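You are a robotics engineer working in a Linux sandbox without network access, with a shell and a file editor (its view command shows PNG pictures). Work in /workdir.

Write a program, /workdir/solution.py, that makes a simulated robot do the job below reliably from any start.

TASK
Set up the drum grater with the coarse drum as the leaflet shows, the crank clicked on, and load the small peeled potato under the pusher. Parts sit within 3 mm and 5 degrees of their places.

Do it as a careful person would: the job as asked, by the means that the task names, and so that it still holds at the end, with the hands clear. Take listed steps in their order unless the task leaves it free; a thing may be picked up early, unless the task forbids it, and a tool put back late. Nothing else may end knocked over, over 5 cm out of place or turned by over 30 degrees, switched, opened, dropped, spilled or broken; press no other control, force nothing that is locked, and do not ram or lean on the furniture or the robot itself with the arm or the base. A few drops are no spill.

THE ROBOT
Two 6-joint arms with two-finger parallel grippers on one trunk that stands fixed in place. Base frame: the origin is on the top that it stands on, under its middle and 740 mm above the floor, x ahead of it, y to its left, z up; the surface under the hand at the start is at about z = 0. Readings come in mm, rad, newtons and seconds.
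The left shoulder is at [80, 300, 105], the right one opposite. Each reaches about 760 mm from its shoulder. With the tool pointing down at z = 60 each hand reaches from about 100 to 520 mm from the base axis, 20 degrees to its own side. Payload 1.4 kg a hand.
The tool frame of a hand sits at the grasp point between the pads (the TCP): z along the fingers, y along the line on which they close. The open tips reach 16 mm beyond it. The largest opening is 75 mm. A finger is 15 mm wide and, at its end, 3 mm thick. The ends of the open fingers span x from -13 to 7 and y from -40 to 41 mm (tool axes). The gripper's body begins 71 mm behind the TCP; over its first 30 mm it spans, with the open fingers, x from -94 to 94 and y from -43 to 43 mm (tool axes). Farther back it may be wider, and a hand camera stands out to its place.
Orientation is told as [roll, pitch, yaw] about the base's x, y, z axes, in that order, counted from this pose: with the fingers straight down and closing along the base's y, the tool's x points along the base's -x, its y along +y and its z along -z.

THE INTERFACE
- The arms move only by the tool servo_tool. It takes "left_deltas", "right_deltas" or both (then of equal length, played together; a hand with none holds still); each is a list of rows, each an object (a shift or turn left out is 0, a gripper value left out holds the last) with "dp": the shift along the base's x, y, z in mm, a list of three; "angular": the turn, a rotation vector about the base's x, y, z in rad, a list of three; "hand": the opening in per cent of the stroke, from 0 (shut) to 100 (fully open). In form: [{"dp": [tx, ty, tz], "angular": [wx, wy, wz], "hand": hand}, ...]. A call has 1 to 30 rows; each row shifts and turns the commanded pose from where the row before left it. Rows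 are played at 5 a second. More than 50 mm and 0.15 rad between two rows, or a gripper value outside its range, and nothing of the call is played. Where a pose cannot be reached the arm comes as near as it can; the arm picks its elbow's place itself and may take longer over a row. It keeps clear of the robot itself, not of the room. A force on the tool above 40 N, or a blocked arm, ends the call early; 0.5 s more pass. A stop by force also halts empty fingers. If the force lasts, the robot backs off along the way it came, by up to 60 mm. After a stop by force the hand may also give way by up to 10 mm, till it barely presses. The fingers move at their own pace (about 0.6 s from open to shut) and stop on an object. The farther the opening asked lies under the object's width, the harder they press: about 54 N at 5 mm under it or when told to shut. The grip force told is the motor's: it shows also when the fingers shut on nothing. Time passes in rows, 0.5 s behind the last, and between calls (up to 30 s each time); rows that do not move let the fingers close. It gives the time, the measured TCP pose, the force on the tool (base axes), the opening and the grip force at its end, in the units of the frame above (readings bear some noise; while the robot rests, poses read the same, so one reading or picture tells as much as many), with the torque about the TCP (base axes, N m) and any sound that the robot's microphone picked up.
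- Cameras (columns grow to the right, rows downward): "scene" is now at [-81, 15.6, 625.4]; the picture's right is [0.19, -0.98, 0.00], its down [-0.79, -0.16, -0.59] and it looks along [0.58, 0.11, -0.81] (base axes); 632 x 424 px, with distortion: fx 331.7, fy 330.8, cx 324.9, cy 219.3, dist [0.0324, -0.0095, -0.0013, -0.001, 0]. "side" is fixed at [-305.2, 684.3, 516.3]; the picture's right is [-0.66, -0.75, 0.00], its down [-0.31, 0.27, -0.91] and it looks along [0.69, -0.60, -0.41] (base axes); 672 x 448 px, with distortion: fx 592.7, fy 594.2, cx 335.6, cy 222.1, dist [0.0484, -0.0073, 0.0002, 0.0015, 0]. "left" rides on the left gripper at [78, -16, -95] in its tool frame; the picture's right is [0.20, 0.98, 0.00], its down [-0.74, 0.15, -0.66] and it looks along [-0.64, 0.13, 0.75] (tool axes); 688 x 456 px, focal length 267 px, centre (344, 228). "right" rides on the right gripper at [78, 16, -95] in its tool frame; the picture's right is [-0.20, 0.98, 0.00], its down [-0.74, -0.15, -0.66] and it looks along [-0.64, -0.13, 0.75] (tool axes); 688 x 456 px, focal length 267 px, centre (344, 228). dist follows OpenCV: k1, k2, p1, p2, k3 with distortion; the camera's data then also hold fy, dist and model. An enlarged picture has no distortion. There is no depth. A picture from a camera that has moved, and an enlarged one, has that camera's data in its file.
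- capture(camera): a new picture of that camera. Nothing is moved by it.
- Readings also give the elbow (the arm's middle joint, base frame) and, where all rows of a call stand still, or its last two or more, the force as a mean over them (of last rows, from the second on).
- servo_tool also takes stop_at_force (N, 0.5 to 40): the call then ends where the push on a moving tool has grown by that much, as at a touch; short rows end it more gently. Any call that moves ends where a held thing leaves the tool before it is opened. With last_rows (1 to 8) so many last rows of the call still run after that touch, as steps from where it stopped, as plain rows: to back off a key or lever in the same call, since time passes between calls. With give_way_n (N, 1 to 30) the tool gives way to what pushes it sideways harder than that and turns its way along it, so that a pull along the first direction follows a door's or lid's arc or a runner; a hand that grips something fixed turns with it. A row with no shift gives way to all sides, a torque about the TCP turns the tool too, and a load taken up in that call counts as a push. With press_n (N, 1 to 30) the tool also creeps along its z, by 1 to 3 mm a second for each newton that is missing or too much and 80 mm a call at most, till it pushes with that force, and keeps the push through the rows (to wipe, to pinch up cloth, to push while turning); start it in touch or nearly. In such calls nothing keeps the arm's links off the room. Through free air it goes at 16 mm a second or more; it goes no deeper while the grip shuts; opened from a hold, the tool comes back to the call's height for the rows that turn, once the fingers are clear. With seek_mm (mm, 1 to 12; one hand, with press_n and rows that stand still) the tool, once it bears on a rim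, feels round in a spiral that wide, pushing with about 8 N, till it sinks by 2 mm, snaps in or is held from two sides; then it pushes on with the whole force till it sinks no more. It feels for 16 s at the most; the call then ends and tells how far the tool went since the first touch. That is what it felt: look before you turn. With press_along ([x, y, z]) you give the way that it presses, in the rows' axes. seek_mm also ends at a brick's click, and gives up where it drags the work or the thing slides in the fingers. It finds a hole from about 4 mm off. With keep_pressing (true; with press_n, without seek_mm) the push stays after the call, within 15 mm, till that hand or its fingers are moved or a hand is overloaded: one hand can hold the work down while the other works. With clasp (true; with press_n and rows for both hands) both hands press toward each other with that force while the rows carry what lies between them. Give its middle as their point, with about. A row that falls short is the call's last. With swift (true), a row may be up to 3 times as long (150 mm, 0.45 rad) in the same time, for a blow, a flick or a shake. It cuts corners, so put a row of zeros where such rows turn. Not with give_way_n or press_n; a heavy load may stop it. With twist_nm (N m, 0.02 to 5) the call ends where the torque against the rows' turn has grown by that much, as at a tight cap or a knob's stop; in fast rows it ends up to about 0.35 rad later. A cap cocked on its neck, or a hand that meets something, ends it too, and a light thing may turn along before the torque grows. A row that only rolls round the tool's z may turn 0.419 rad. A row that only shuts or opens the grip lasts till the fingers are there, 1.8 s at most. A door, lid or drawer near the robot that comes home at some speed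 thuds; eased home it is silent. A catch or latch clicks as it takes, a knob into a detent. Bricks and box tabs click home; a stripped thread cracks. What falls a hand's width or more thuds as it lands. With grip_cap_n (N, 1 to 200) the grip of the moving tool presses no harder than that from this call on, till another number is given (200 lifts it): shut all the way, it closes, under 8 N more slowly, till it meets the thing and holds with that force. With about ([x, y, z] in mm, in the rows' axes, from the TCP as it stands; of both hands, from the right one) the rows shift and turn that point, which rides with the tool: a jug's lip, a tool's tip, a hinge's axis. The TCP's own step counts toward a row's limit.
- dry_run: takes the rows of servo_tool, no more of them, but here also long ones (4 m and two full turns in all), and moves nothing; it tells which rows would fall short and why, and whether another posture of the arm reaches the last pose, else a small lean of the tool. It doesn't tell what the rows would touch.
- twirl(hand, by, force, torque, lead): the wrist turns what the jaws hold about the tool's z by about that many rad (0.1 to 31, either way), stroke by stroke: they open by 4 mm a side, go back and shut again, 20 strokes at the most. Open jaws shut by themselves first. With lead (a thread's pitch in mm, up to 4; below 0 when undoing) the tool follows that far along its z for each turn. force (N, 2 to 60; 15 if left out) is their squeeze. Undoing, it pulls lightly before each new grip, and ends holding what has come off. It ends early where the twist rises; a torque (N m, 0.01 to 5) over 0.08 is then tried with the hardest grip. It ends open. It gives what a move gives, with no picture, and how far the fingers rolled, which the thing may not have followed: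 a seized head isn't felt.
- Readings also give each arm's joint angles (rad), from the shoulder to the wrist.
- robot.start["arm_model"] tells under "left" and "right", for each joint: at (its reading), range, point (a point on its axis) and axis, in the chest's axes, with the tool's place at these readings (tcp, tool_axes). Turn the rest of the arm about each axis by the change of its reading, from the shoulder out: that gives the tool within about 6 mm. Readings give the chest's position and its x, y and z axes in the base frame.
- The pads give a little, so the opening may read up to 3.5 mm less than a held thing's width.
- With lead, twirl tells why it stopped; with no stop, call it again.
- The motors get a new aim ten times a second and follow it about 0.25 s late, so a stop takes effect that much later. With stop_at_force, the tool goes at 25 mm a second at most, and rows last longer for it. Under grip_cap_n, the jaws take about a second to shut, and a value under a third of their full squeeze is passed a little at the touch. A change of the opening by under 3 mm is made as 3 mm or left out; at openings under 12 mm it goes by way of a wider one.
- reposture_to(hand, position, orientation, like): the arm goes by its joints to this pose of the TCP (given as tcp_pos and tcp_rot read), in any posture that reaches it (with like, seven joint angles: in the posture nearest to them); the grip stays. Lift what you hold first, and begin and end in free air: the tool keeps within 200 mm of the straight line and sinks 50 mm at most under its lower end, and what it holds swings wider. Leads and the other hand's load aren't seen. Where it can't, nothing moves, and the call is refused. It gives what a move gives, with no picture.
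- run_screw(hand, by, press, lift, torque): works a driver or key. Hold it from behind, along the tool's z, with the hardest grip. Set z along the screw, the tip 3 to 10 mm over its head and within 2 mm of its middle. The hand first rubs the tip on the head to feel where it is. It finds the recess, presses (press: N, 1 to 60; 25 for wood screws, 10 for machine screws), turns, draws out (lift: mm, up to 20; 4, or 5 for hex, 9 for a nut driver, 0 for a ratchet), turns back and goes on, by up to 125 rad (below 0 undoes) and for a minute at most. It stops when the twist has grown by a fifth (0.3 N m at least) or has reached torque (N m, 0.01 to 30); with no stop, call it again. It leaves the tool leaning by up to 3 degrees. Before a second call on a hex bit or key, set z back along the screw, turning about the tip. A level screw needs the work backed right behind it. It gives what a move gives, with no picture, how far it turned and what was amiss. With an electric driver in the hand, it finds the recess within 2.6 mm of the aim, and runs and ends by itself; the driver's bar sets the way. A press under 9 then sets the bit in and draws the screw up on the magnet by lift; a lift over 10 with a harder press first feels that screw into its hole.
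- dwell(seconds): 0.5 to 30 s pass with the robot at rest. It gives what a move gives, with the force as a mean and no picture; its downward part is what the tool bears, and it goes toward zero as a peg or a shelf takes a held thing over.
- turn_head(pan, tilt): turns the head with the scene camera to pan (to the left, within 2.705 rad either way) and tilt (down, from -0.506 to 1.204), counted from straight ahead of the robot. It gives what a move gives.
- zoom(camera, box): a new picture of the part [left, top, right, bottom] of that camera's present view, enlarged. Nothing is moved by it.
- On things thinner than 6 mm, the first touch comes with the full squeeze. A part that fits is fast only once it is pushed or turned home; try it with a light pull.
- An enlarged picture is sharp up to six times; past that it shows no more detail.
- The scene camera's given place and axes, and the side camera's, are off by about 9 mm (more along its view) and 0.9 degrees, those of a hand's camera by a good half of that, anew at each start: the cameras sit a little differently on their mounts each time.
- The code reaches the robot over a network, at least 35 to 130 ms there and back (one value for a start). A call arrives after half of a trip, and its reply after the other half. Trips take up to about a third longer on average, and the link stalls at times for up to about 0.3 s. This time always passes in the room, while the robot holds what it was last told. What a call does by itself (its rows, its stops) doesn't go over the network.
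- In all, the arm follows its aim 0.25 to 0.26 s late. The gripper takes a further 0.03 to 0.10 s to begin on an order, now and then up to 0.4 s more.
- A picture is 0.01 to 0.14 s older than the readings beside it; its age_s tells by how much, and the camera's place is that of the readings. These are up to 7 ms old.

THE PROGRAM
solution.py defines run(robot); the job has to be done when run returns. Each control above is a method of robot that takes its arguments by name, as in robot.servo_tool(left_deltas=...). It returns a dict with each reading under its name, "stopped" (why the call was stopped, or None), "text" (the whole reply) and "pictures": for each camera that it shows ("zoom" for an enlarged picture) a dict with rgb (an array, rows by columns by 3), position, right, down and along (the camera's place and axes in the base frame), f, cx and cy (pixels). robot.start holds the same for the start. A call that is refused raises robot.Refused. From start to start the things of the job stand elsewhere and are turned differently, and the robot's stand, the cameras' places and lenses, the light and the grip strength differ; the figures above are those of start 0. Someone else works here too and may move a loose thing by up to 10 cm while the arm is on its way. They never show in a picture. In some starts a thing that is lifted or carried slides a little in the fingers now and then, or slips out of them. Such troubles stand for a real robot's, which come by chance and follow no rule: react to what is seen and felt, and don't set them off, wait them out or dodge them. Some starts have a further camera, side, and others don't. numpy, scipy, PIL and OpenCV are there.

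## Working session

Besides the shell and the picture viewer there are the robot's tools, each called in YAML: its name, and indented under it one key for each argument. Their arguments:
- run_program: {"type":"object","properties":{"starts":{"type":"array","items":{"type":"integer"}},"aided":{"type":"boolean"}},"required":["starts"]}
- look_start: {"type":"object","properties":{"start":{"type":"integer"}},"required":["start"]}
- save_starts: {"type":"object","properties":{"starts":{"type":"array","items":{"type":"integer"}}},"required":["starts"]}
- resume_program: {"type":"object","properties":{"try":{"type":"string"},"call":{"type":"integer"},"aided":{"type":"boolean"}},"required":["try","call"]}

Start 0 reads:
time_s: 0.0
left_tcp_pos: [397.8, 294.4, 114.3]
left_tcp_rot: [-0.01, 0.012, 0.005]
left_ft_force: [-0.7, -0.9, 0.4]
left_ft_torque: [0.01, 0.02, 0.02]
left_opening: 75.0
left_finger_force: 0.0
left_joint angles: [0.009, 0.44, 0.0, 1.332, 1.382, 1.56, 0.016]
left_elbow: [192.1, 299.1, 344.1]
right_tcp_pos: [398.5, -294.5, 121.9]
right_tcp_rot: [0.011, 0.019, -0.003]
right_ft_force: [-0.3, 0.9, 0.3]
right_ft_torque: [-0.04, -0.01, 0.01]
right_opening: 75.0
right_finger_force: 0.1
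right_joint angles: [0.009, 0.452, 0.0, 1.283, 1.424, 1.56, 0.012]
right_elbow: [196.1, -298.8, 342.0]
chest position: [0.1, -0.1, 105.1]
chest axes: [[1.0, 0.0, 0.0], [0.0, 1.0, 0.0], [0.0, 0.0, 1.0]]
head pan, tilt: [0.195, 0.944]
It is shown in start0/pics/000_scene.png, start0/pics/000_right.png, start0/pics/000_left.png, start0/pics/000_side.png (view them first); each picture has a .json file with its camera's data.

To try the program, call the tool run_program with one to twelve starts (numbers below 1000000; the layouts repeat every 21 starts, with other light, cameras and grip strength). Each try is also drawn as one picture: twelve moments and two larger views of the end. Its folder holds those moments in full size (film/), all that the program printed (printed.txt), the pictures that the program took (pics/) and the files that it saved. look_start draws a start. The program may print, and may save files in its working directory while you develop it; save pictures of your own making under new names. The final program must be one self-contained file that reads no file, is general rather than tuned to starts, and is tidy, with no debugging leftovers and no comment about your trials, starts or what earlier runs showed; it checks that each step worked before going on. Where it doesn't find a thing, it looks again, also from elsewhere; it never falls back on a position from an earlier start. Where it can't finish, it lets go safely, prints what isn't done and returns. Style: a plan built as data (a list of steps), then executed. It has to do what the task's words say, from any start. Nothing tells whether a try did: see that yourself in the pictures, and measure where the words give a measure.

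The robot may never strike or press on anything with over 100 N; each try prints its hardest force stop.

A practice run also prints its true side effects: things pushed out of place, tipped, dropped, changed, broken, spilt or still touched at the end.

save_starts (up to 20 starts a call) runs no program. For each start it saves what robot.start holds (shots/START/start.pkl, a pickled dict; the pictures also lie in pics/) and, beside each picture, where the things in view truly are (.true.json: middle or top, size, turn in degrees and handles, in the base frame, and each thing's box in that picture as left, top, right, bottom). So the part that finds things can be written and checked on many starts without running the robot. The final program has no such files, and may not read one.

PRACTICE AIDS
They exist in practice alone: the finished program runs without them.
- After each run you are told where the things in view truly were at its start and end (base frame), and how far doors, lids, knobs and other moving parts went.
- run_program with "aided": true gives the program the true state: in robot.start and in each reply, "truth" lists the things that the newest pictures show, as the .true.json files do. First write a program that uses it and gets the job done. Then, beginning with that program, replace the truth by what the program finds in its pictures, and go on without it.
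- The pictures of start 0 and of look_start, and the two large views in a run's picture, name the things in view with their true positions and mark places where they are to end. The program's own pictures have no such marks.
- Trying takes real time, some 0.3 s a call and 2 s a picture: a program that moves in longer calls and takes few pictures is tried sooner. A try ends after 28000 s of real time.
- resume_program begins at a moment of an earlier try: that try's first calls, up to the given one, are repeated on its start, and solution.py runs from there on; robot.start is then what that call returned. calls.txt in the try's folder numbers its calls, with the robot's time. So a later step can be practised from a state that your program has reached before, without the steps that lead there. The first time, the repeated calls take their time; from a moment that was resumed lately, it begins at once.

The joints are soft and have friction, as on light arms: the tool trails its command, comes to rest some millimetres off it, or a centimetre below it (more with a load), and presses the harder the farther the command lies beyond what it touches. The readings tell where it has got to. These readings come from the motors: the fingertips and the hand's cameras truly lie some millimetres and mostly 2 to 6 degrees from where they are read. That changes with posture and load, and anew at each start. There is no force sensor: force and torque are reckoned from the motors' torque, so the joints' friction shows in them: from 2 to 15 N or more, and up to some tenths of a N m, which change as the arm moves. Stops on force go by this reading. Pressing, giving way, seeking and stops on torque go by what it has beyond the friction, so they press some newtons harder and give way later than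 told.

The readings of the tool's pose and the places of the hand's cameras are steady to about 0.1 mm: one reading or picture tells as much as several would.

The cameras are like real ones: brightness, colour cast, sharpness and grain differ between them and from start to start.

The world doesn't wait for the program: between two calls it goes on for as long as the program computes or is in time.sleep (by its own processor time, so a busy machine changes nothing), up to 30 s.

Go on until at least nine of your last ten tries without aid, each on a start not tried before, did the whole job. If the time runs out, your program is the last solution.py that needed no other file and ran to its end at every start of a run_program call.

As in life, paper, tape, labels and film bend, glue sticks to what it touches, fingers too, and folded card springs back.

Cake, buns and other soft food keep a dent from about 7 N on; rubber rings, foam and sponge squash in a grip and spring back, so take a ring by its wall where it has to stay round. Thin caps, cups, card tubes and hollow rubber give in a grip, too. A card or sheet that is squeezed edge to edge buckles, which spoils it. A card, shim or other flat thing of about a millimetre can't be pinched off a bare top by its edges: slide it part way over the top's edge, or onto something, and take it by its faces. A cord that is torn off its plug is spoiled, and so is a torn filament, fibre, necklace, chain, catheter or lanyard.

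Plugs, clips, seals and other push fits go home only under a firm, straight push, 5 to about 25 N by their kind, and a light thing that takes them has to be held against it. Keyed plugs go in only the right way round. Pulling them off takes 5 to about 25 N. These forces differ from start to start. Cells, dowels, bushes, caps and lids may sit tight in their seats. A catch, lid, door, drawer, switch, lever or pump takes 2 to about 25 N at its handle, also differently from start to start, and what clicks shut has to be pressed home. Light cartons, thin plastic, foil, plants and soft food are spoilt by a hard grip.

```bash
cd /workdir && ls -laR . | head -60 && cat start0/pics/*.json | head -150
```

```text
.:
total 16
drwxr-xr-x  4 agent agent 4096 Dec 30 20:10 .
drwxr-xr-x 22 root  root  4096 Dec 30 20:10 ..
drwxr-xr-x  2 agent agent 4096 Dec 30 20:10 pics
drwxr-xr-x  3 agent agent 4096 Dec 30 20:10 start0

./pics:
total 8
drwxr-xr-x 2 agent agent 4096 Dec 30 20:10 .
drwxr-xr-x 4 agent agent 4096 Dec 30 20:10 ..

./start0:
total 12
drwxr-xr-x 3 agent agent 4096 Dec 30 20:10 .
drwxr-xr-x 4 agent agent 4096 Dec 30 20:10 ..
drwxr-xr-x 2 agent agent 4096 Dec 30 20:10 pics

./start0/pics:
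total 1724
drwxr-xr-x 2 agent agent   4096 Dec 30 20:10 .
drwxr-xr-x 3 agent agent   4096 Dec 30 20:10 ..
-rw-r--r-- 1 agent agent    195 Jan  1  1970 000_left.json
-rw-r--r-- 1 agent agent 462360 Jan  1  1970 000_left.png
-rw-r--r-- 1 agent agent    196 Jan  1  1970 000_right.json
-rw-r--r-- 1 agent agent 450044 Jan  1  1970 000_right.png
-rw-r--r-- 1 agent agent    271 Jan  1  1970 000_scene.json
-rw-r--r-- 1 agent agent 379443 Jan  1  1970 000_scene.png
-rw-r--r-- 1 agent agent    275 Jan  1  1970 000_side.json
-rw-r--r-- 1 agent agent 443237 Jan  1  1970 000_side.png
{"position": [320.8, 278.8, 210.4], "right": [-0.2093, 0.9778, -0.0087], "down": [0.7452, 0.1653, 0.646], "along": [0.6331, 0.1287, -0.7633], "f": 267.4, "cx": 344.0, "cy": 228.0, "age_s": 0.055}{"position": [323.0, -279.8, 219.5], "right": [0.2048, 0.9788, 0.0052], "down": [0.7506, -0.1605, 0.641], "along": [0.6282, -0.1273, -0.7676], "f": 267.4, "cx": 344.0, "cy": 228.0, "age_s": 0.024}{"position": [-81.0, 15.6, 625.4], "right": [0.1938, -0.981, 0.0], "down": [-0.7945, -0.157, -0.5866], "along": [0.5755, 0.1137, -0.8099], "f": 331.7, "cx": 324.9, "cy": 219.3, "fy": 330.8, "dist": [0.0324, -0.0095, -0.0013, -0.001, 0], "model": "radial", "age_s": 0.024}{"position": [-305.2, 684.3, 516.3], "right": [-0.6579, -0.7531, 0.0], "down": [-0.3124, 0.2729, -0.9099], "along": [0.6852, -0.5987, -0.4148], "f": 592.7, "cx": 335.6, "cy": 222.1, "fy": 594.2, "dist": [0.0484, -0.0073, 0.0002, 0.0015, 0], "model": "radial", "age_s": 0.049}
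```

View /workdir/start0/pics/000_scene.png

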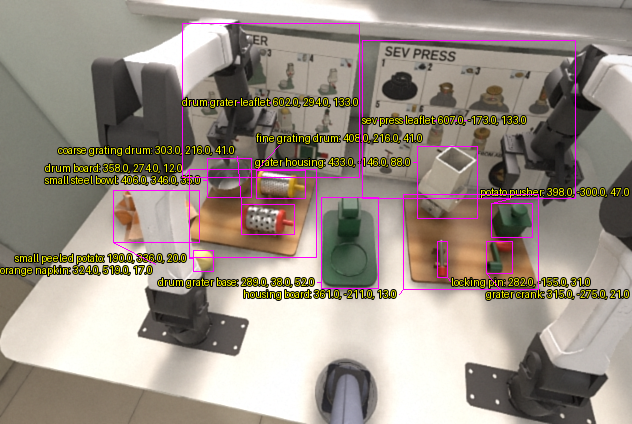

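View /workdir/start0/pics/000_right.png

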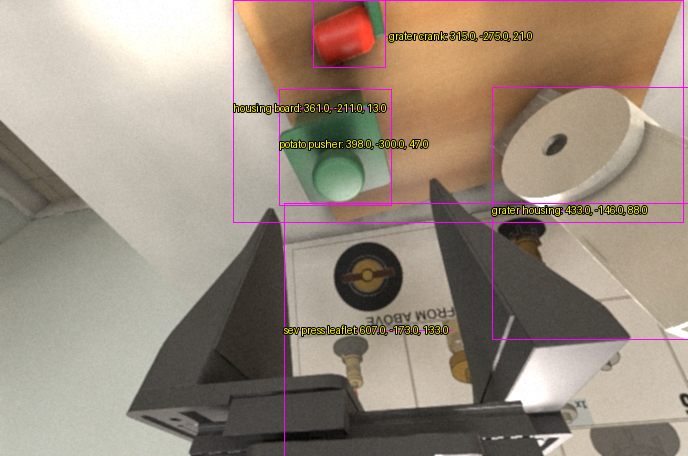

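View /workdir/start0/pics/000_left.png

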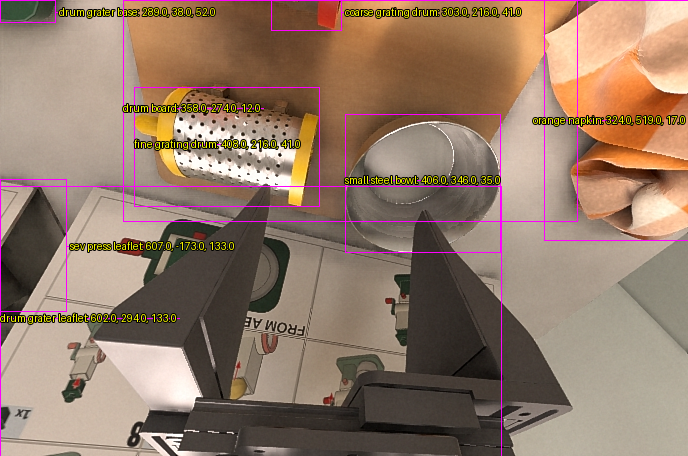

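View /workdir/start0/pics/000_side.png

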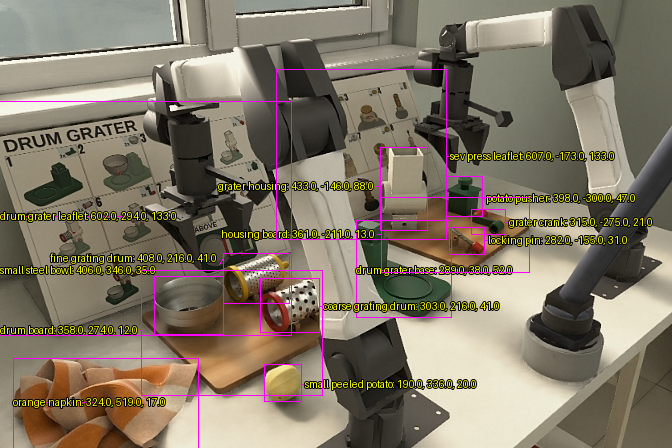

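save_starts:
  starts: [0,1,2,3,4,5,6,7,8,9,10,11,12,13,14,15,16,17,18,19]

```text
shots/0: start.pkl, pics/000_scene.true.json, pics/000_right.true.json, pics/000_left.true.json, pics/000_side.true.json
shots/1: start.pkl, pics/000_scene.true.json, pics/000_right.true.json, pics/000_left.true.json, pics/000_side.true.json
shots/2: start.pkl, pics/000_scene.true.json, pics/000_right.true.json, pics/000_left.true.json, pics/000_side.true.json
start 3: the simulator could not run this start; take another
shots/4: start.pkl, pics/000_scene.true.json, pics/000_right.true.json, pics/000_left.true.json, pics/000_side.true.json
shots/5: start.pkl, pics/000_scene.true.json, pics/000_right.true.json, pics/000_left.true.json, pics/000_side.true.json
shots/6: start.pkl, pics/000_scene.true.json, pics/000_right.true.json, pics/000_left.true.json, pics/000_side.true.json
start 7: the simulator could not run this start; take another
shots/8: start.pkl, pics/000_scene.true.json, pics/000_right.true.json, pics/000_left.true.json, pics/000_side.true.json
shots/9: start.pkl, pics/000_scene.true.json, pics/000_right.true.json, pics/000_left.true.json, pics/000_side.true.json
shots/10: start.pkl, pics/000_scene.true.json, pics/000_right.true.json, pics/000_left.true.json, pics/000_side.true.json
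shots/11: start.pkl, pics/000_scene.true.json, pics/000_right.true.json, pics/000_left.true.json, pics/000_side.true.json
shots/12: start.pkl, pics/000_scene.true.json, pics/000_right.true.json, pics/000_left.true.json, pics/000_side.true.json
shots/13: start.pkl, pics/000_scene.true.json, pics/000_right.true.json, pics/000_left.true.json, pics/000_side.true.json
shots/14: start.pkl, pics/000_scene.true.json, pics/000_right.true.json, pics/000_left.true.json, pics/000_side.true.json
shots/15: start.pkl, pics/000_scene.true.json, pics/000_right.true.json, pics/000_left.true.json, pics/000_side.true.json
shots/16: start.pkl, pics/000_scene.true.json, pics/000_right.true.json, pics/000_left.true.json, pics/000_side.true.json
shots/17: start.pkl, pics/000_scene.true.json, pics/000_right.true.json, pics/000_left.true.json, pics/000_side.true.json
shots/18: start.pkl, pics/000_scene.true.json, pics/000_right.true.json, pics/000_left.true.json, pics/000_side.true.json
shots/19: start.pkl, pics/000_scene.true.json, pics/000_right.true.json, pics/000_left.true.json, pics/000_side.true.json
```

```bash
cd /workdir && nproc && free -g && python3 -c "
import sys, numpy, scipy, cv2, PIL
print(sys.version, numpy.__version__, scipy.__version__, cv2.__version__, PIL.__version__)"; pip list 2>/dev/null | head -50; which gcc g++ cc
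```

```text
2
               total        used        free      shared  buff/cache   available
Mem:               3           0           3           0           0           3
Swap:              0           0           0
3.13.15 (main, Aug  5 2026, 12:25:43) [GCC 15.3.0] 2.3.5 1.16.1 4.12.0 12.3.0which: no gcc in (/usr/local/sbin:/usr/local/bin:/usr/sbin:/usr/bin:/sbin:/bin)
which: no g++ in (/usr/local/sbin:/usr/local/bin:/usr/sbin:/usr/bin:/sbin:/bin)
which: no cc in (/usr/local/sbin:/usr/local/bin:/usr/sbin:/usr/bin:/sbin:/bin)
```

```bash
cd /workdir && cat shots/0/pics/000_scene.true.json; echo; python3 -c "
import pickle
d=pickle.load(open('shots/0/start.pkl','rb'))
for k,v in d.items():
    if k=='pictures':
        for c,p in v.items(): print(c,{a:(b.shape if hasattr(b,'shape') else b) for a,b in p.items()})
    else: print(k, repr(v)[:3000])
"; ls shots/0/pics
```

```text
{"time_s": 0.0, "things": [{"name": "drum grater base", "centre": [289.0, 38.0, 52.0], "size": [190.0, 116.0, 104.0], "yaw": 10.0, "tilt": 0, "foot_top_z": [0.0, 104.0], "box": [321, 197, 378, 288]}, {"name": "small steel bowl", "centre": [406.0, 346.0, 35.0], "size": [100.0, 100.0, 48.0], "yaw": -90.0, "tilt": 0, "foot_top_z": [10.0, 59.0], "box": [207, 158, 251, 197]}, {"name": "grater housing", "centre": [433.0, -146.0, 88.0], "size": [82.0, 62.0, 156.0], "yaw": -128.0, "tilt": 0, "foot_top_z": [10.0, 166.0], "box": [417, 146, 477, 218]}, {"name": "locking pin", "centre": [282.0, -155.0, 31.0], "size": [18.0, 18.0, 74.0], "yaw": -79.0, "tilt": 70, "foot_top_z": [8.0, 53.0], "box": [437, 241, 447, 277]}, {"name": "coarse grating drum", "centre": [303.0, 216.0, 41.0], "size": [59.0, 59.0, 107.0], "yaw": 91.0, "tilt": 90, "foot_top_z": [11.0, 70.0], "box": [241, 204, 294, 234]}, {"name": "small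 peeled potato", "centre": [190.0, 336.0, 20.0], "size": [46.0, 42.0, 41.0], "yaw": 83.0, "tilt": 140, "foot_top_z": [-10.0, 51.0], "box": [193, 250, 213, 271]}, {"name": "potato pusher", "centre": [398.0, -300.0, 47.0], "size": [58.0, 54.0, 74.0], "yaw": -83.0, "tilt": 0, "foot_top_z": [10.0, 84.0], "box": [491, 203, 532, 237]}, {"name": "grater crank", "centre": [315.0, -275.0, 21.0], "size": [74.0, 22.0, 56.0], "yaw": 7.0, "tilt": 90, "foot_top_z": [10.0, 32.0], "box": [486, 241, 512, 273]}, {"name": "fine grating drum", "centre": [408.0, 216.0, 41.0], "size": [59.0, 59.0, 107.0], "yaw": 91.0, "tilt": 90, "foot_top_z": [11.0, 70.0], "box": [256, 170, 305, 198]}, {"name": "drum board", "centre": [358.0, 274.0, 12.0], "size": [250.0, 230.0, 23.0], "yaw": -90.0, "tilt": 0, "foot_top_z": [0.0, 24.0], "box": [189, 169, 316, 257]}, {"name": "housing board", "centre": [361.0, -211.0, 13.0], "size": [250.0, 230.0, 26.0], "yaw": -83.0, "tilt": 0, "foot_top_z": [0.0, 26.0], "box": [403, 194, 538, 289]}, {"name": "drum grater leaflet", "centre": [602.0, 294.0, 133.0], "size": [420.0, 193.0, 265.0], "yaw": -93.0, "tilt": 0, "foot_top_z": [0.0, 265.0], "box": [182, 23, 359, 177]}, {"name": "sev press leaflet", "centre": [607.0, -173.0, 133.0], "size": [420.0, 193.0, 265.0], "yaw": -90.0, "tilt": 0, "foot_top_z": [0.0, 265.0], "box": [362, 40, 575, 198]}, {"name": "orange napkin", "centre": [324.0, 519.0, 17.0], "corners": [[304.0, 393.0, 0.0], [425.0, 587.0, 1.0], [304.0, 600.0, 7.0], [212.0, 513.0, 19.0]], "top_z": 57.0, "own_corners": [[425.0, 587.0, 1.0], [378.0, 512.0, 1.0], [258.0, 430.0, 1.0], [213.0, 533.0, 1.0]], "lies_open": 0.28, "box": [113, 190, 199, 242]}]}
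stopped None
text 'time_s: 0.0\nleft_tcp_pos: [397.8, 294.4, 114.3]\nleft_tcp_rot: [-0.01, 0.012, 0.005]\nleft_ft_force: [-0.7, -0.9, 0.4]\nleft_ft_torque: [0.01, 0.02, 0.02]\nleft_opening: 75.0\nleft_finger_force: 0.0\nleft_joint angles: [0.009, 0.44, 0.0, 1.332, 1.382, 1.56, 0.016]\nleft_elbow: [192.1, 299.1, 344.1]\nright_tcp_pos: [398.5, -294.5, 121.9]\nright_tcp_rot: [0.011, 0.019, -0.003]\nright_ft_force: [-0.3, 0.9, 0.3]\nright_ft_torque: [-0.04, -0.01, 0.01]\nright_opening: 75.0\nright_finger_force: 0.1\nright_joint angles: [0.009, 0.452, 0.0, 1.283, 1.424, 1.56, 0.012]\nright_elbow: [196.1, -298.8, 342.0]\nchest position: [0.1, -0.1, 105.1]\nchest axes: [[1.0, 0.0, 0.0], [0.0, 1.0, 0.0], [0.0, 0.0, 1.0]]\nhead pan, tilt: [0.195, 0.944]'
time_s 0.0
left_tcp_pos [397.8, 294.4, 114.3]
left_tcp_rot [-0.01, 0.012, 0.005]
left_ft_force [-0.7, -0.9, 0.4]
left_ft_torque [0.01, 0.02, 0.02]
left_opening 75.0
left_finger_force 0.0
left_joint angles [0.009, 0.44, 0.0, 1.332, 1.382, 1.56, 0.016]
left_elbow [192.1, 299.1, 344.1]
right_tcp_pos [398.5, -294.5, 121.9]
right_tcp_rot [0.011, 0.019, -0.003]
right_ft_force [-0.3, 0.9, 0.3]
right_ft_torque [-0.04, -0.01, 0.01]
right_opening 75.0
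right_finger_force 0.1
right_joint angles [0.009, 0.452, 0.0, 1.283, 1.424, 1.56, 0.012]
right_elbow [196.1, -298.8, 342.0]
chest position [0.1, -0.1, 105.1]
chest axes [[1.0, 0.0, 0.0], [0.0, 1.0, 0.0], [0.0, 0.0, 1.0]]
head pan, tilt [0.195, 0.944]
scene {'position': (3,), 'right': (3,), 'down': (3,), 'along': (3,), 'f': 331.7, 'cx': 324.9, 'cy': 219.3, 'fy': 330.8, 'dist': (5,), 'model': 'radial', 'age_s': 0.024, 'rgb': (424, 632, 3)}
right {'position': (3,), 'right': (3,), 'down': (3,), 'along': (3,), 'f': 267.4, 'cx': 344.0, 'cy': 228.0, 'age_s': 0.024, 'rgb': (456, 688, 3)}
left {'position': (3,), 'right': (3,), 'down': (3,), 'along': (3,), 'f': 267.4, 'cx': 344.0, 'cy': 228.0, 'age_s': 0.055, 'rgb': (456, 688, 3)}
side {'position': (3,), 'right': (3,), 'down': (3,), 'along': (3,), 'f': 592.7, 'cx': 335.6, 'cy': 222.1, 'fy': 594.2, 'dist': (5,), 'model': 'radial', 'age_s': 0.049, 'rgb': (448, 672, 3)}
arm_model {'left': {'at': [0.00942, 0.44017, 0.0, 1.33116, 1.38195, 1.55998, 0.01484], 'range': [[-2.58309, 3.01942], [-1.53589, 2.05949], [0.0, 0.0], [0.03491, 3.05433], [-1.53589, 1.53589], [0.03491, 3.10669], [-2.05949, 2.05949]], 'point': [[60.0, 300.0, -40.9], [80.0, 299.8, 0.0], [80.0, 299.8, 0.0], [192.5, 298.7, 238.9], [444.5, 296.3, 248.9], [483.1, 296.0, 174.4], [443.2, 296.0, 139.6]], 'axis': [[0.0, 0.0, -1.0], [0.0094, 1.0, 0.0], [0.0, 0.0, 0.0], [0.0094, 1.0, 0.0], [0.0094, 1.0, 0.0], [0.9999, -0.0094, -0.0118], [0.0119, 0.0108, 0.9999]], 'slides': [False, False, False, False, False, False, False], 'tcp': [397.7, 294.4, 9.1], 'tool_axes': [[-0.9999, -0.0054, 0.0119], [-0.0055, 0.9999, -0.0107], [-0.0119, -0.0108, -0.9999]]}, 'right': {'at': [0.00908, 0.45291, 0.0, 1.28334, 1.42471, 1.56085, 0.01187], 'range': [[-2.58309, 3.01942], [-1.53589, 2.05949], [0.0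, 0.0], [0.03491, 3.05433], [-1.53589, 1.53589], [0.03491, 3.10669], [-2.05949, 2.05949]], 'point': [[60.0, -300.0, -40.9], [80.0, -299.8, 0.0], [80.0, -299.8, 0.0], [195.5, -298.7, 237.4], [447.0, -296.4, 256.3], [485.1, -296.1, 181.5], [444.9, -296.1, 147.0]], 'axis': [[0.0, 0.0, 1.0], [-0.0091, 1.0, 0.0], [0.0, 0.0, 0.0], [-0.0091, 1.0, 0.0], [-0.0091, 1.0, 0.0], [-0.9998, -0.0091, 0.0194], [-0.0195, 0.0098, -0.9998]], 'slides': [False, False, False, False, False, False, False], 'tcp': [398.4, -294.7, 16.9], 'tool_axes': [[-0.9998, 0.0027, 0.0195], [0.0029, 0.9999, 0.0098], [-0.0195, 0.0098, -0.9998]]}}
000_left.json
000_left.png
000_left.true.json
000_right.json
000_right.png
000_right.true.json
000_scene.json
000_scene.png
000_scene.true.json
000_side.json
000_side.png
000_side.true.json
```

save_starts:
  starts: [20,21,22,23,24,25,26,27,28,29,30,31,32,33,34,35,36,37,38,39]

```text
shots/20: start.pkl, pics/000_scene.true.json, pics/000_right.true.json, pics/000_left.true.json, pics/000_side.true.json
shots/21: start.pkl, pics/000_scene.true.json, pics/000_right.true.json, pics/000_left.true.json, pics/000_side.true.json
shots/22: start.pkl, pics/000_scene.true.json, pics/000_right.true.json, pics/000_left.true.json, pics/000_side.true.json
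shots/23: start.pkl, pics/000_scene.true.json, pics/000_right.true.json, pics/000_left.true.json, pics/000_side.true.json
shots/24: start.pkl, pics/000_scene.true.json, pics/000_right.true.json, pics/000_left.true.json, pics/000_side.true.json
shots/25: start.pkl, pics/000_scene.true.json, pics/000_right.true.json, pics/000_left.true.json, pics/000_side.true.json
shots/26: start.pkl, pics/000_scene.true.json, pics/000_right.true.json, pics/000_left.true.json, pics/000_side.true.json
shots/27: start.pkl, pics/000_scene.true.json, pics/000_right.true.json, pics/000_left.true.json, pics/000_side.true.json
shots/28: start.pkl, pics/000_scene.true.json, pics/000_right.true.json, pics/000_left.true.json, pics/000_side.true.json
shots/29: start.pkl, pics/000_scene.true.json, pics/000_right.true.json, pics/000_left.true.json, pics/000_side.true.json
shots/30: start.pkl, pics/000_scene.true.json, pics/000_right.true.json, pics/000_left.true.json, pics/000_side.true.json
shots/31: start.pkl, pics/000_scene.true.json, pics/000_right.true.json, pics/000_left.true.json, pics/000_side.true.json
shots/32: start.pkl, pics/000_scene.true.json, pics/000_right.true.json, pics/000_left.true.json, pics/000_side.true.json
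shots/33: start.pkl, pics/000_scene.true.json, pics/000_right.true.json, pics/000_left.true.json, pics/000_side.true.json
shots/34: start.pkl, pics/000_scene.true.json, pics/000_right.true.json, pics/000_left.true.json, pics/000_side.true.json
shots/35: start.pkl, pics/000_scene.true.json, pics/000_right.true.json, pics/000_left.true.json, pics/000_side.true.json
shots/36: start.pkl, pics/000_scene.true.json, pics/000_right.true.json, pics/000_left.true.json, pics/000_side.true.json
shots/37: start.pkl, pics/000_scene.true.json, pics/000_right.true.json, pics/000_left.true.json, pics/000_side.true.json
shots/38: start.pkl, pics/000_scene.true.json, pics/000_right.true.json, pics/000_left.true.json, pics/000_side.true.json
shots/39: start.pkl, pics/000_scene.true.json, pics/000_right.true.json, pics/000_left.true.json, pics/000_side.true.json
```

```bash
cd /workdir && mkdir -p tools view && cat > tools/mont.py <<'EOF'
import sys, cv2, numpy as np
def mont(files, out, cols=3, scale=1.0, labels=None):
    ims=[cv2.imread(f) if isinstance(f,str) else f for f in files]
    h=max(i.shape[0] for i in ims); w=max(i.shape[1] for i in ims)
    rows=(len(ims)+cols-1)//cols
    M=np.zeros((rows*h,cols*w,3),np.uint8)
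    for k,i in enumerate(ims):
        r,c=divmod(k,cols); i=i.copy()
        lab = labels[k] if labels else (files[k][-28:] if isinstance(files[k],str) else str(k))
        cv2.putText(i,lab,(4,16),cv2.FONT_HERSHEY_SIMPLEX,0.5,(0,255,255),1,cv2.LINE_AA)
        M[r*h:r*h+i.shape[0],c*w:c*w+i.shape[1]]=i
    if scale!=1: M=cv2.resize(M,None,fx=scale,fy=scale,interpolation=cv2.INTER_AREA if scale<1 else cv2.INTER_CUBIC)
    cv2.imwrite(out,M)
if __name__=='__main__':
    mont(sys.argv[4:],sys.argv[1],int(sys.argv[2]),float(sys.argv[3]))
EOF
python3 tools/mont.py view/a.png 3 1 shots/{0,1,2,24,4,5,6,28,8}/pics/000_scene.png
python3 tools/mont.py view/b.png 3 1 shots/{9,10,11,12,13,14,15,16,17,18,19,20}/pics/000_scene.png
python3 - <<'EOF'
import json,glob,pickle
for s in list(range(0,22))+[24,28]:
    try: 
        T={}
        for f in glob.glob(f'shots/{s}/pics/*.true.json'):
            for t in json.load(open(f))['things']: T[t['name']]=t
        if not T: continue
    except: continue
    d=pickle.load(open(f'shots/{s}/start.pkl','rb'))
    print(s, list(d['pictures']), d['head pan, tilt'], d['chest position'], d['left_tcp_pos'])
    print('   ', ' | '.join(f"{n.split()[-1] if 'drum' not in n.split()[-1] else n.split()[0]}{'' if 'board' not in n and 'leaflet' not in n else '-'+n[0]} {[int(x) for x in t['centre']]} {t.get('yaw')}/{t.get('tilt')}" for n,t in sorted(T.items())))
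EOF
```

```text
0 ['scene', 'right', 'left', 'side'] [0.195, 0.944] [0.1, -0.1, 105.1] [397.8, 294.4, 114.3]
    coarse [303, 216, 41] 91.0/90 | board-d [358, 274, 12] -90.0/0 | base [289, 38, 52] 10.0/0 | leaflet-d [602, 294, 133] -93.0/0 | fine [408, 216, 41] 91.0/90 | crank [315, -275, 21] 7.0/90 | housing [433, -146, 88] -128.0/0 | board-h [361, -211, 13] -83.0/0 | pin [282, -155, 31] -79.0/70 | napkin [324, 519, 17] None/None | pusher [398, -300, 47] -83.0/0 | leaflet-s [607, -173, 133] -90.0/0 | potato [190, 336, 20] 83.0/140 | bowl [406, 346, 35] -90.0/0
1 ['scene', 'right', 'left', 'side'] [-0.14, 1.021] [0.1, 0.1, 104.9] [397.8, 295.1, 115.7]
    coarse [253, 66, 41] 90.0/90 | board-d [308, 124, 12] -90.0/0 | base [211, -136, 52] -21.0/0 | leaflet-d [549, 140, 133] -89.0/0 | fine [358, 66, 41] 90.0/90 | crank [244, -433, 21] -2.0/90 | housing [375, -325, 88] -78.0/0 | board-h [300, -376, 13] -92.0/0 | pin [231, -310, 31] -88.0/70 | napkin [274, 369, 17] None/None | pusher [354, -474, 47] -118.0/0 | potato [173, 69, 23] -172.0/19 | bowl [356, 196, 35] -90.0/0
2 ['scene', 'right', 'left', 'side'] [-0.005, 1.026] [0.0, 0.0, 105.0] [397.8, 294.4, 114.8]
    coarse [203, 216, 41] 90.0/90 | board-d [258, 274, 12] -90.0/0 | base [216, 25, 52] 21.0/0 | leaflet-d [521, 268, 133] -91.0/0 | fine [308, 216, 41] 90.0/90 | crank [204, -288, 21] 0.0/90 | housing [341, -181, 88] -57.0/0 | board-h [258, -230, 13] -90.0/0 | pin [187, -165, 31] -87.0/70 | napkin [224, 519, 17] None/None | pusher [341, -385, 42] 131.0/10 | leaflet-s [507, -173, 133] -90.0/0 | potato [196, 344, 31] -70.0/0 | bowl [306, 346, 35] -90.0/0
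4 ['scene', 'right', 'left', 'side'] [0.155, 1.108] [-0.2, 0.1, 104.9] [397.2, 293.8, 114.2]
    coarse [288, 213, 41] 91.0/90 | board-d [342, 271, 12] -89.0/0 | base [367, 35, 52] -25.0/0 | leaflet-d [613, 292, 133] -90.0/0 | fine [393, 214, 41] 91.0/90 | crank [306, -276, 21] 1.0/90 | housing [418, -161, 88] 37.0/0 | board-h [359, -216, 13] -89.0/0 | pin [286, -154, 31] -85.0/71 | napkin [324, 519, 17] None/None | pusher [414, -313, 47] 120.0/0 | leaflet-s [607, -173, 133] -90.0/0 | potato [279, 340, 31] -69.0/0 | bowl [389, 344, 35] -89.0/0
5 ['scene', 'right', 'left', 'side'] [-0.387, 1.028] [-0.2, 0.0, 105.0] [397.8, 294.8, 115.2]
    coarse [253, 66, 41] 90.0/90 | board-d [308, 124, 12] -90.0/0 | base [255, -127, 52] -95.0/0 | leaflet-d [562, 147, 133] -94.0/0 | fine [358, 66, 41] 90.0/90 | crank [254, -438, 21] 0.0/90 | housing [340, -342, 88] 136.0/0 | board-h [308, -380, 13] -90.0/0 | pin [237, -315, 31] -87.0/70 | napkin [274, 369, 17] None/None | pusher [216, -534, 42] 56.0/11 | leaflet-s [557, -323, 133] -90.0/0 | potato [201, 166, 31] 178.0/0 | bowl [356, 196, 35] -90.0/0
6 ['scene', 'right', 'left', 'side'] [-0.023, 0.988] [0.1, 0.0, 104.9] [397.2, 294.4, 115.0]
    coarse [253, 66, 41] 90.0/90 | board-d [308, 124, 12] -90.0/0 | base [280, -124, 52] -87.0/0 | leaflet-d [558, 183, 133] -87.0/0 | fine [358, 66, 41] 90.0/90 | crank [247, -453, 21] -1.0/90 | housing [414, -216, 31] 15.0/93 | board-h [302, -396, 13] -91.0/0 | pin [232, -330, 31] -88.0/70 | napkin [274, 369, 17] None/None | pusher [388, -474, 47] 162.0/0 | leaflet-s [584, -326, 133] -90.0/0 | potato [163, 200, 21] 114.0/76 | bowl [356, 196, 35] -90.0/0
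8 ['scene', 'right', 'left', 'side'] [-0.323, 1.066] [0.0, 0.1, 105.0] [397.3, 294.2, 106.2]
    coarse [253, 57, 41] 46.0/90 | board-d [310, 114, 12] -91.0/0 | base [250, -138, 52] -86.0/0 | leaflet-d [557, 176, 133] -86.0/0 | fine [358, 55, 41] 46.0/90 | crank [244, -441, 21] -2.0/90 | housing [408, -125, 41] 121.0/90 | board-h [300, -385, 13] -92.0/0 | pin [231, -318, 31] -88.0/70 | napkin [274, 369, 17] None/None | pusher [397, -537, 42] 14.0/17 | leaflet-s [557, -323, 133] -90.0/0 | potato [171, 210, 20] 20.0/104 | bowl [359, 184, 34] -91.0/0
9 ['scene', 'right', 'left', 'side'] [-0.035, 0.99] [0.1, 0.2, 105.1] [397.1, 293.9, 114.5]
    coarse [303, 216, 41] 90.0/90 | board-d [358, 274, 12] -90.0/0 | base [337, 54, 52] 166.0/0 | leaflet-d [616, 283, 133] -86.0/0 | fine [408, 216, 41] 90.0/90 | crank [304, -281, 21] 1.0/90 | housing [429, -149, 88] -89.0/0 | board-h [358, -223, 13] -89.0/0 | pin [286, -159, 31] -86.0/70 | napkin [324, 519, 17] None/None | pusher [452, -276, 47] 57.0/0 | leaflet-s [607, -173, 133] -90.0/0 | potato [296, 344, 31] -70.0/0 | bowl [406, 346, 35] -90.0/0
10 ['scene', 'right', 'left', 'side'] [0.051, 1.04] [-0.1, 0.0, 105.2] [398.2, 294.5, 114.2]
    coarse [303, 216, 41] 90.0/90 | board-d [358, 274, 12] -90.0/0 | base [367, 24, 52] 176.0/0 | leaflet-d [615, 327, 133] -86.0/0 | fine [408, 216, 41] 90.0/90 | crank [298, -277, 21] 0.0/90 | housing [425, -147, 88] -90.0/0 | board-h [353, -220, 13] -90.0/0 | pin [282, -155, 31] -87.0/70 | napkin [324, 519, 17] None/None | pusher [448, -320, 47] 58.0/0 | leaflet-s [607, -173, 133] -90.0/0 | potato [220, 276, 21] -175.0/0 | bowl [406, 346, 35] -90.0/0
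11 ['scene', 'right', 'left', 'side'] [0.145, 0.855] [-0.0, 0.0, 104.9] [397.6, 294.1, 116.2]
    coarse [303, 216, 41] 90.0/90 | board-d [358, 274, 12] -90.0/0 | base [334, 36, 52] 14.0/0 | leaflet-d [619, 309, 133] -91.0/0 | fine [408, 216, 41] 90.0/90 | crank [298, -275, 21] -2.0/90 | housing [442, -195, 88] -133.0/0 | board-h [354, -219, 13] -92.0/0 | pin [286, -152, 31] -89.0/71 | napkin [324, 519, 17] None/None | pusher [394, -324, 47] 169.0/0 | leaflet-s [607, -173, 133] -90.0/0 | potato [224, 283, 22] -80.0/11 | bowl [406, 346, 35] -90.0/0
12 ['scene', 'right', 'left', 'side'] [-0.403, 0.932] [-0.1, 0.0, 104.9] [394.9, 294.7, 118.3]
    coarse [259, 58, 41] 48.0/90 | board-d [310, 118, 12] -87.0/0 | base [256, -137, 52] -91.0/0 | leaflet-d [564, 140, 133] -90.0/0 | fine [364, 63, 41] 48.0/90 | crank [250, -442, 21] -1.0/90 | housing [380, -120, 41] -114.0/90 | board-h [305, -384, 13] -91.0/0 | pin [235, -319, 31] -88.0/70 | napkin [274, 369, 17] None/None | pusher [340, -527, 44] 110.0/15 | leaflet-s [557, -323, 133] -90.0/0 | potato [224, 163, 31] 126.0/0 | bowl [354, 193, 34] -87.0/0
13 ['scene', 'right', 'left', 'side'] [0.091, 0.887] [-0.2, 0.1, 104.9] [397.4, 294.2, 114.5]
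    barrel [393, -347, -284] -90.0/0 | coarse [303, 216, 41] 90.0/90 | board-d [358, 274, 12] -90.0/0 | base [374, 30, 52] -19.0/0 | leaflet-d [616, 283, 133] -93.0/0 | fine [408, 216, 41] 90.0/90 | crank [296, -290, 21] -2.0/90 | housing [401, -176, 88] -37.0/0 | board-h [351, -233, 13] -92.0/0 | pin [282, -166, 31] -88.0/70 | napkin [324, 519, 17] None/None | pusher [448, -340, 47] -57.0/0 | leaflet-s [607, -173, 133] -90.0/0 | potato [222, 329, 21] -122.0/7 | bowl [406, 346, 35] -90.0/0
14 ['scene', 'right', 'left', 'side'] [0.106, 1.084] [-0.0, 0.0, 105.1] [398.2, 293.6, 119.0]
    coarse [303, 216, 41] 90.0/90 | board-d [358, 274, 12] -90.0/0 | base [357, 35, 52] 25.0/0 | leaflet-d [605, 280, 133] -90.0/0 | fine [408, 216, 41] 90.0/90 | crank [304, -263, 21] -3.0/90 | housing [442, -171, 88] -174.0/0 | board-h [360, -207, 13] -93.0/0 | pin [292, -139, 31] -89.0/70 | napkin [324, 519, 17] None/None | pusher [398, -316, 47] 83.0/0 | leaflet-s [607, -173, 133] -90.0/0 | potato [312, 331, 31] 126.0/0 | bowl [406, 346, 35] -90.0/0
15 ['scene', 'right', 'left', 'side'] [-0.244, 0.939] [-0.0, 0.1, 105.0] [397.6, 295.1, 114.6]
    coarse [254, 65, 41] 91.0/90 | board-d [309, 123, 12] -89.0/0 | base [242, -130, 52] -77.0/0 | leaflet-d [558, 187, 133] -94.0/0 | fine [359, 66, 41] 91.0/90 | crank [256, -435, 21] -1.0/90 | housing [373, -128, 41] -89.0/90 | board-h [310, -377, 13] -91.0/0 | pin [240, -312, 31] -87.0/70 | napkin [274, 369, 17] None/None | pusher [408, -533, 41] 11.0/14 | leaflet-s [557, -323, 133] -90.0/0 | potato [140, 76, 20] -95.0/105 | bowl [356, 196, 35] -89.0/0
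16 ['scene', 'right', 'left', 'side'] [-0.161, 0.974] [0.0, -0.1, 105.0] [398.0, 294.4, 107.4]
    coarse [234, 64, 41] 90.0/90 | board-d [289, 122, 12] -90.0/0 | base [268, -128, 52] -90.0/0 | leaflet-d [544, 161, 133] -91.0/0 | fine [339, 64, 41] 90.0/90 | crank [254, -438, 21] 0.0/90 | housing [388, -185, 78] -63.0/0 | board-h [308, -380, 13] -90.0/0 | pin [237, -315, 31] -87.0/70 | napkin [274, 369, 17] None/None | pusher [405, -282, 47] 6.0/0 | leaflet-s [557, -323, 133] -90.0/0 | potato [221, 182, 31] 32.0/0 | bowl [337, 193, 35] -90.0/0
17 ['scene', 'right', 'left', 'side'] [0.003, 1.014] [-0.1, -0.2, 105.0] [398.0, 294.6, 114.6]
    coarse [303, 216, 41] 90.0/90 | board-d [358, 274, 12] -90.0/0 | base [244, 33, 52] -100.0/0 | leaflet-d [604, 329, 133] -87.0/0 | fine [408, 216, 41] 90.0/90 | crank [314, -288, 21] 1.0/90 | housing [437, -154, 88] -89.0/0 | board-h [367, -229, 13] -89.0/0 | pin [294, -166, 31] -85.0/70 | napkin [324, 519, 17] None/None | pusher [439, -383, 42] -162.0/15 | leaflet-s [607, -173, 133] -90.0/0 | potato [260, 344, 31] 137.0/0 | bowl [406, 346, 35] -90.0/0
18 ['scene', 'right', 'left', 'side'] [-0.36, 1.164] [-0.0, -0.0, 105.0] [397.4, 294.6, 115.3]
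    barrel [293, -497, -284] -90.0/0 | coarse [197, 63, 41] 87.0/90 | board-d [255, 117, 12] -94.0/0 | base [166, -128, 52] 151.0/0 | leaflet-d [514, 174, 133] -94.0/0 | fine [301, 56, 41] 87.0/90 | crank [196, -435, 21] 0.0/90 | housing [283, -350, 88] -174.0/0 | board-h [250, -377, 13] -90.0/0 | pin [180, -312, 31] -87.0/70 | napkin [224, 369, 17] None/None | pusher [325, -485, 47] 8.0/0 | leaflet-s [507, -323, 133] -90.0/0 | potato [88, 157, 20] -108.0/105 | bowl [308, 186, 35] -94.0/0
19 ['scene', 'right', 'left', 'side'] [0.182, 0.791] [-0.2, 0.1, 105.0] [397.2, 294.3, 114.5]
    coarse [280, 215, 41] 91.0/90 | board-d [334, 273, 12] -89.0/0 | base [356, 29, 52] -177.0/0 | leaflet-d [583, 308, 133] -88.0/0 | fine [385, 217, 41] 91.0/90 | crank [317, -289, 21] 2.0/90 | housing [414, -137, 88] 23.0/0 | board-h [369, -229, 13] -88.0/0 | pin [296, -167, 31] -85.0/70 | napkin [324, 519, 17] None/None | pusher [419, -324, 47] 164.0/0 | leaflet-s [607, -173, 133] -90.0/0 | potato [271, 342, 31] -69.0/0 | bowl [381, 346, 35] -89.0/0
20 ['scene', 'right', 'left', 'side'] [-0.276, 1.014] [-0.1, 0.0, 105.0] [397.8, 294.6, 117.0]
    coarse [247, 62, 41] 45.0/90 | board-d [303, 118, 12] -91.0/0 | base [322, -148, 52] -175.0/0 | leaflet-d [540, 173, 133] -90.0/0 | fine [352, 59, 41] 45.0/90 | crank [266, -448, 21] 0.0/90 | housing [391, -316, 88] -90.0/0 | board-h [319, -389, 13] -90.0/0 | pin [248, -325, 31] -87.0/70 | napkin [274, 369, 17] None/None | pusher [380, -484, 47] -61.0/0 | potato [169, 160, 21] -109.0/5 | bowl [353, 189, 34] -91.0/0
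21 ['scene', 'right', 'left', 'side'] [0.089, 0.819] [-0.1, 0.0, 104.8] [397.8, 294.4, 114.1]
    barrel [393, -347, -284] -90.0/0 | coarse [303, 216, 41] 91.0/90 | board-d [358, 274, 12] -90.0/0 | base [289, 38, 52] 10.0/0 | leaflet-d [602, 294, 133] -93.0/0 | fine [408, 216, 41] 91.0/90 | crank [315, -275, 21] 7.0/90 | housing [433, -146, 88] -128.0/0 | board-h [361, -211, 13] -83.0/0 | pin [282, -155, 31] -79.0/70 | napkin [324, 519, 17] None/None | pusher [398, -300, 47] -83.0/0 | leaflet-s [607, -173, 133] -90.0/0 | potato [190, 336, 20] 83.0/140 | bowl [406, 346, 35] -90.0/0
24 ['scene', 'right', 'left', 'side'] [-0.41, 0.857] [0.1, 0.0, 104.9] [397.9, 294.6, 117.5]
    coarse [250, 60, 41] 42.0/90 | board-d [308, 115, 12] -92.0/0 | base [236, -127, 52] -90.0/0 | leaflet-d [556, 135, 133] -87.0/0 | fine [355, 55, 41] 42.0/90 | crank [254, -423, 21] 1.0/90 | housing [387, -318, 88] -65.0/0 | board-h [307, -364, 13] -89.0/0 | pin [235, -300, 31] -86.0/70 | napkin [274, 369, 17] None/None | pusher [397, -460, 47] -10.0/0 | potato [232, 169, 31] 48.0/0 | bowl [359, 184, 34] -92.0/0
28 ['scene', 'right', 'left', 'side'] [-0.091, 1.045] [0.1, -0.0, 104.9] [397.6, 294.1, 107.6]
    coarse [239, 63, 41] 88.0/90 | board-d [296, 118, 12] -93.0/0 | base [278, -137, 52] -85.0/0 | leaflet-d [531, 157, 133] -91.0/0 | fine [344, 58, 41] 88.0/90 | crank [265, -452, 21] 0.0/90 | housing [372, -312, 88] 92.0/0 | board-h [319, -394, 13] -90.0/0 | pin [248, -330, 31] -86.0/70 | napkin [274, 369, 17] None/None | pusher [355, -462, 47] 12.0/0 | leaflet-s [557, -323, 133] -90.0/0 | potato [193, 194, 31] -108.0/0 | bowl [348, 187, 35] -93.0/0
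```

View /workdir/view/a.png

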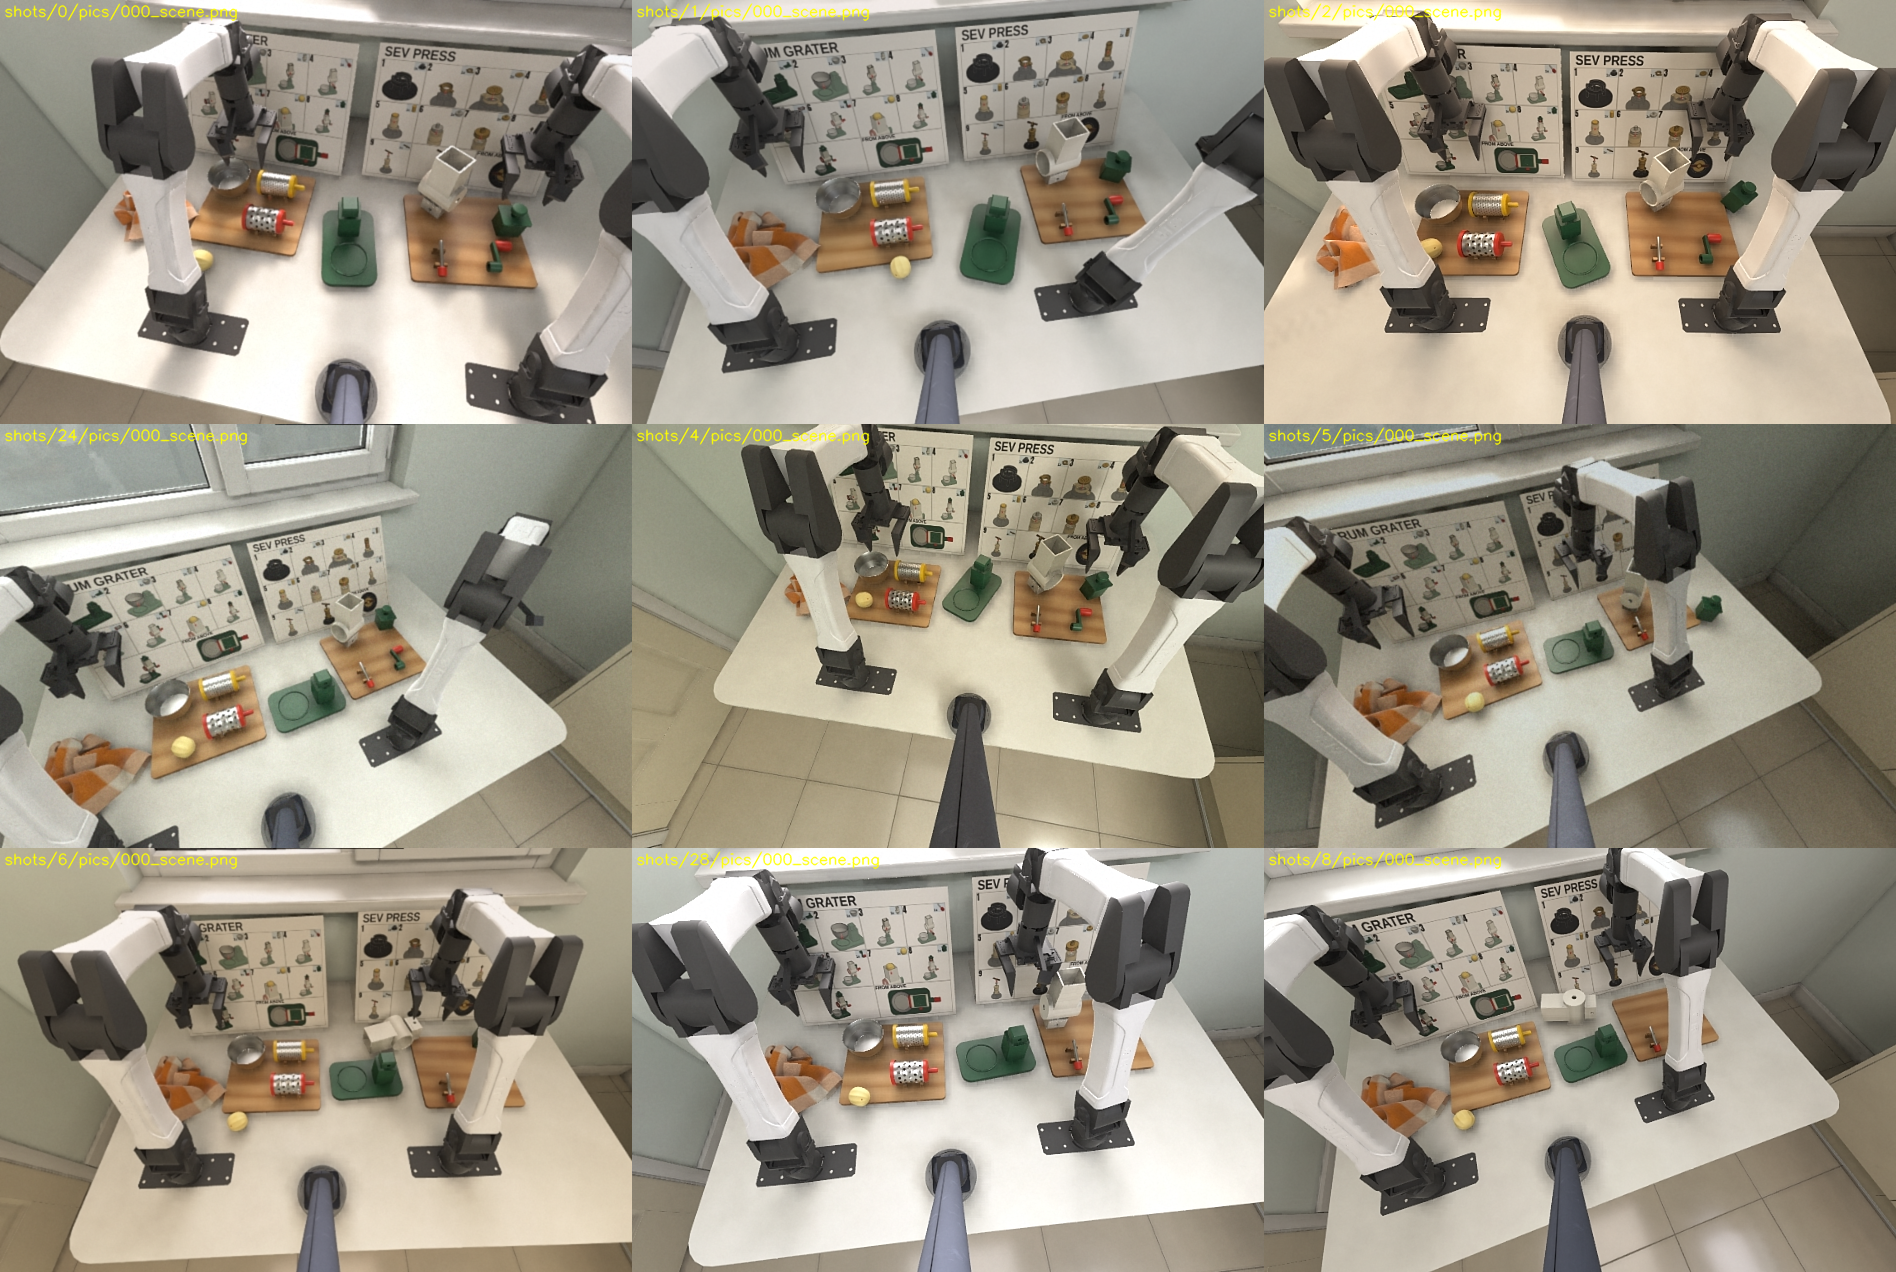

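```bash
cd /workdir && cat > solution.py <<'EOF'
import numpy as np
def run(robot):
    print([m for m in dir(robot) if not m.startswith('_')])
    r=robot.servo_tool(left_deltas=[{"dp":[-8,22,12]}]*10, right_deltas=[{"dp":[-8,-12,12]}]*10)
    print(r['text']); print(r.keys(), r['pictures'].keys())
    r=robot.turn_head(pan=0.2,tilt=0.7)
    print(r['text']); print(r.keys(), r['pictures'].keys())
    r=robot.capture(camera='scene')
    print(r['text'])
    p=r['pictures']['scene']
    def proj(X):
        d=np.array(X)-p['position']
        return p['cx']+p['f']*d@p['right']/(d@p['along']), p['cy']+p['f']*d@p['down']/(d@p['along'])
    T={t['name']:t for t in r['truth']} if isinstance(r['truth'],list) else {t['name']:t for t in r['truth']['things']}
    b=T['drum grater leaflet']['box']
    print(b)
    r=robot.zoom(camera='scene',box=b)
    print(r['text'])
    w=(b[2]-b[0]);h=b[3]-b[1]
    for j in range(2):
        for i in range(2):
            bb=[b[0]+i*w*0.45,b[1]+j*h*0.45,b[0]+(i*0.45+0.55)*w,b[1]+(j*0.45+0.55)*h]
            r=robot.zoom(camera='scene',box=[int(x) for x in bb])
            print(r['text'])
    for n in ['drum grater base','grater housing','locking pin','coarse grating drum','potato pusher','grater crank','small steel bowl']:
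        b=T[n]['box']; c=[(b[0]+b[2])/2,(b[1]+b[3])/2]
        r=robot.zoom(camera='scene',box=[int(c[0]-52),int(c[1]-36),int(c[0]+53),int(c[1]+35)])
        print(n,r['text'])
EOF
```

```text
(no output)
```

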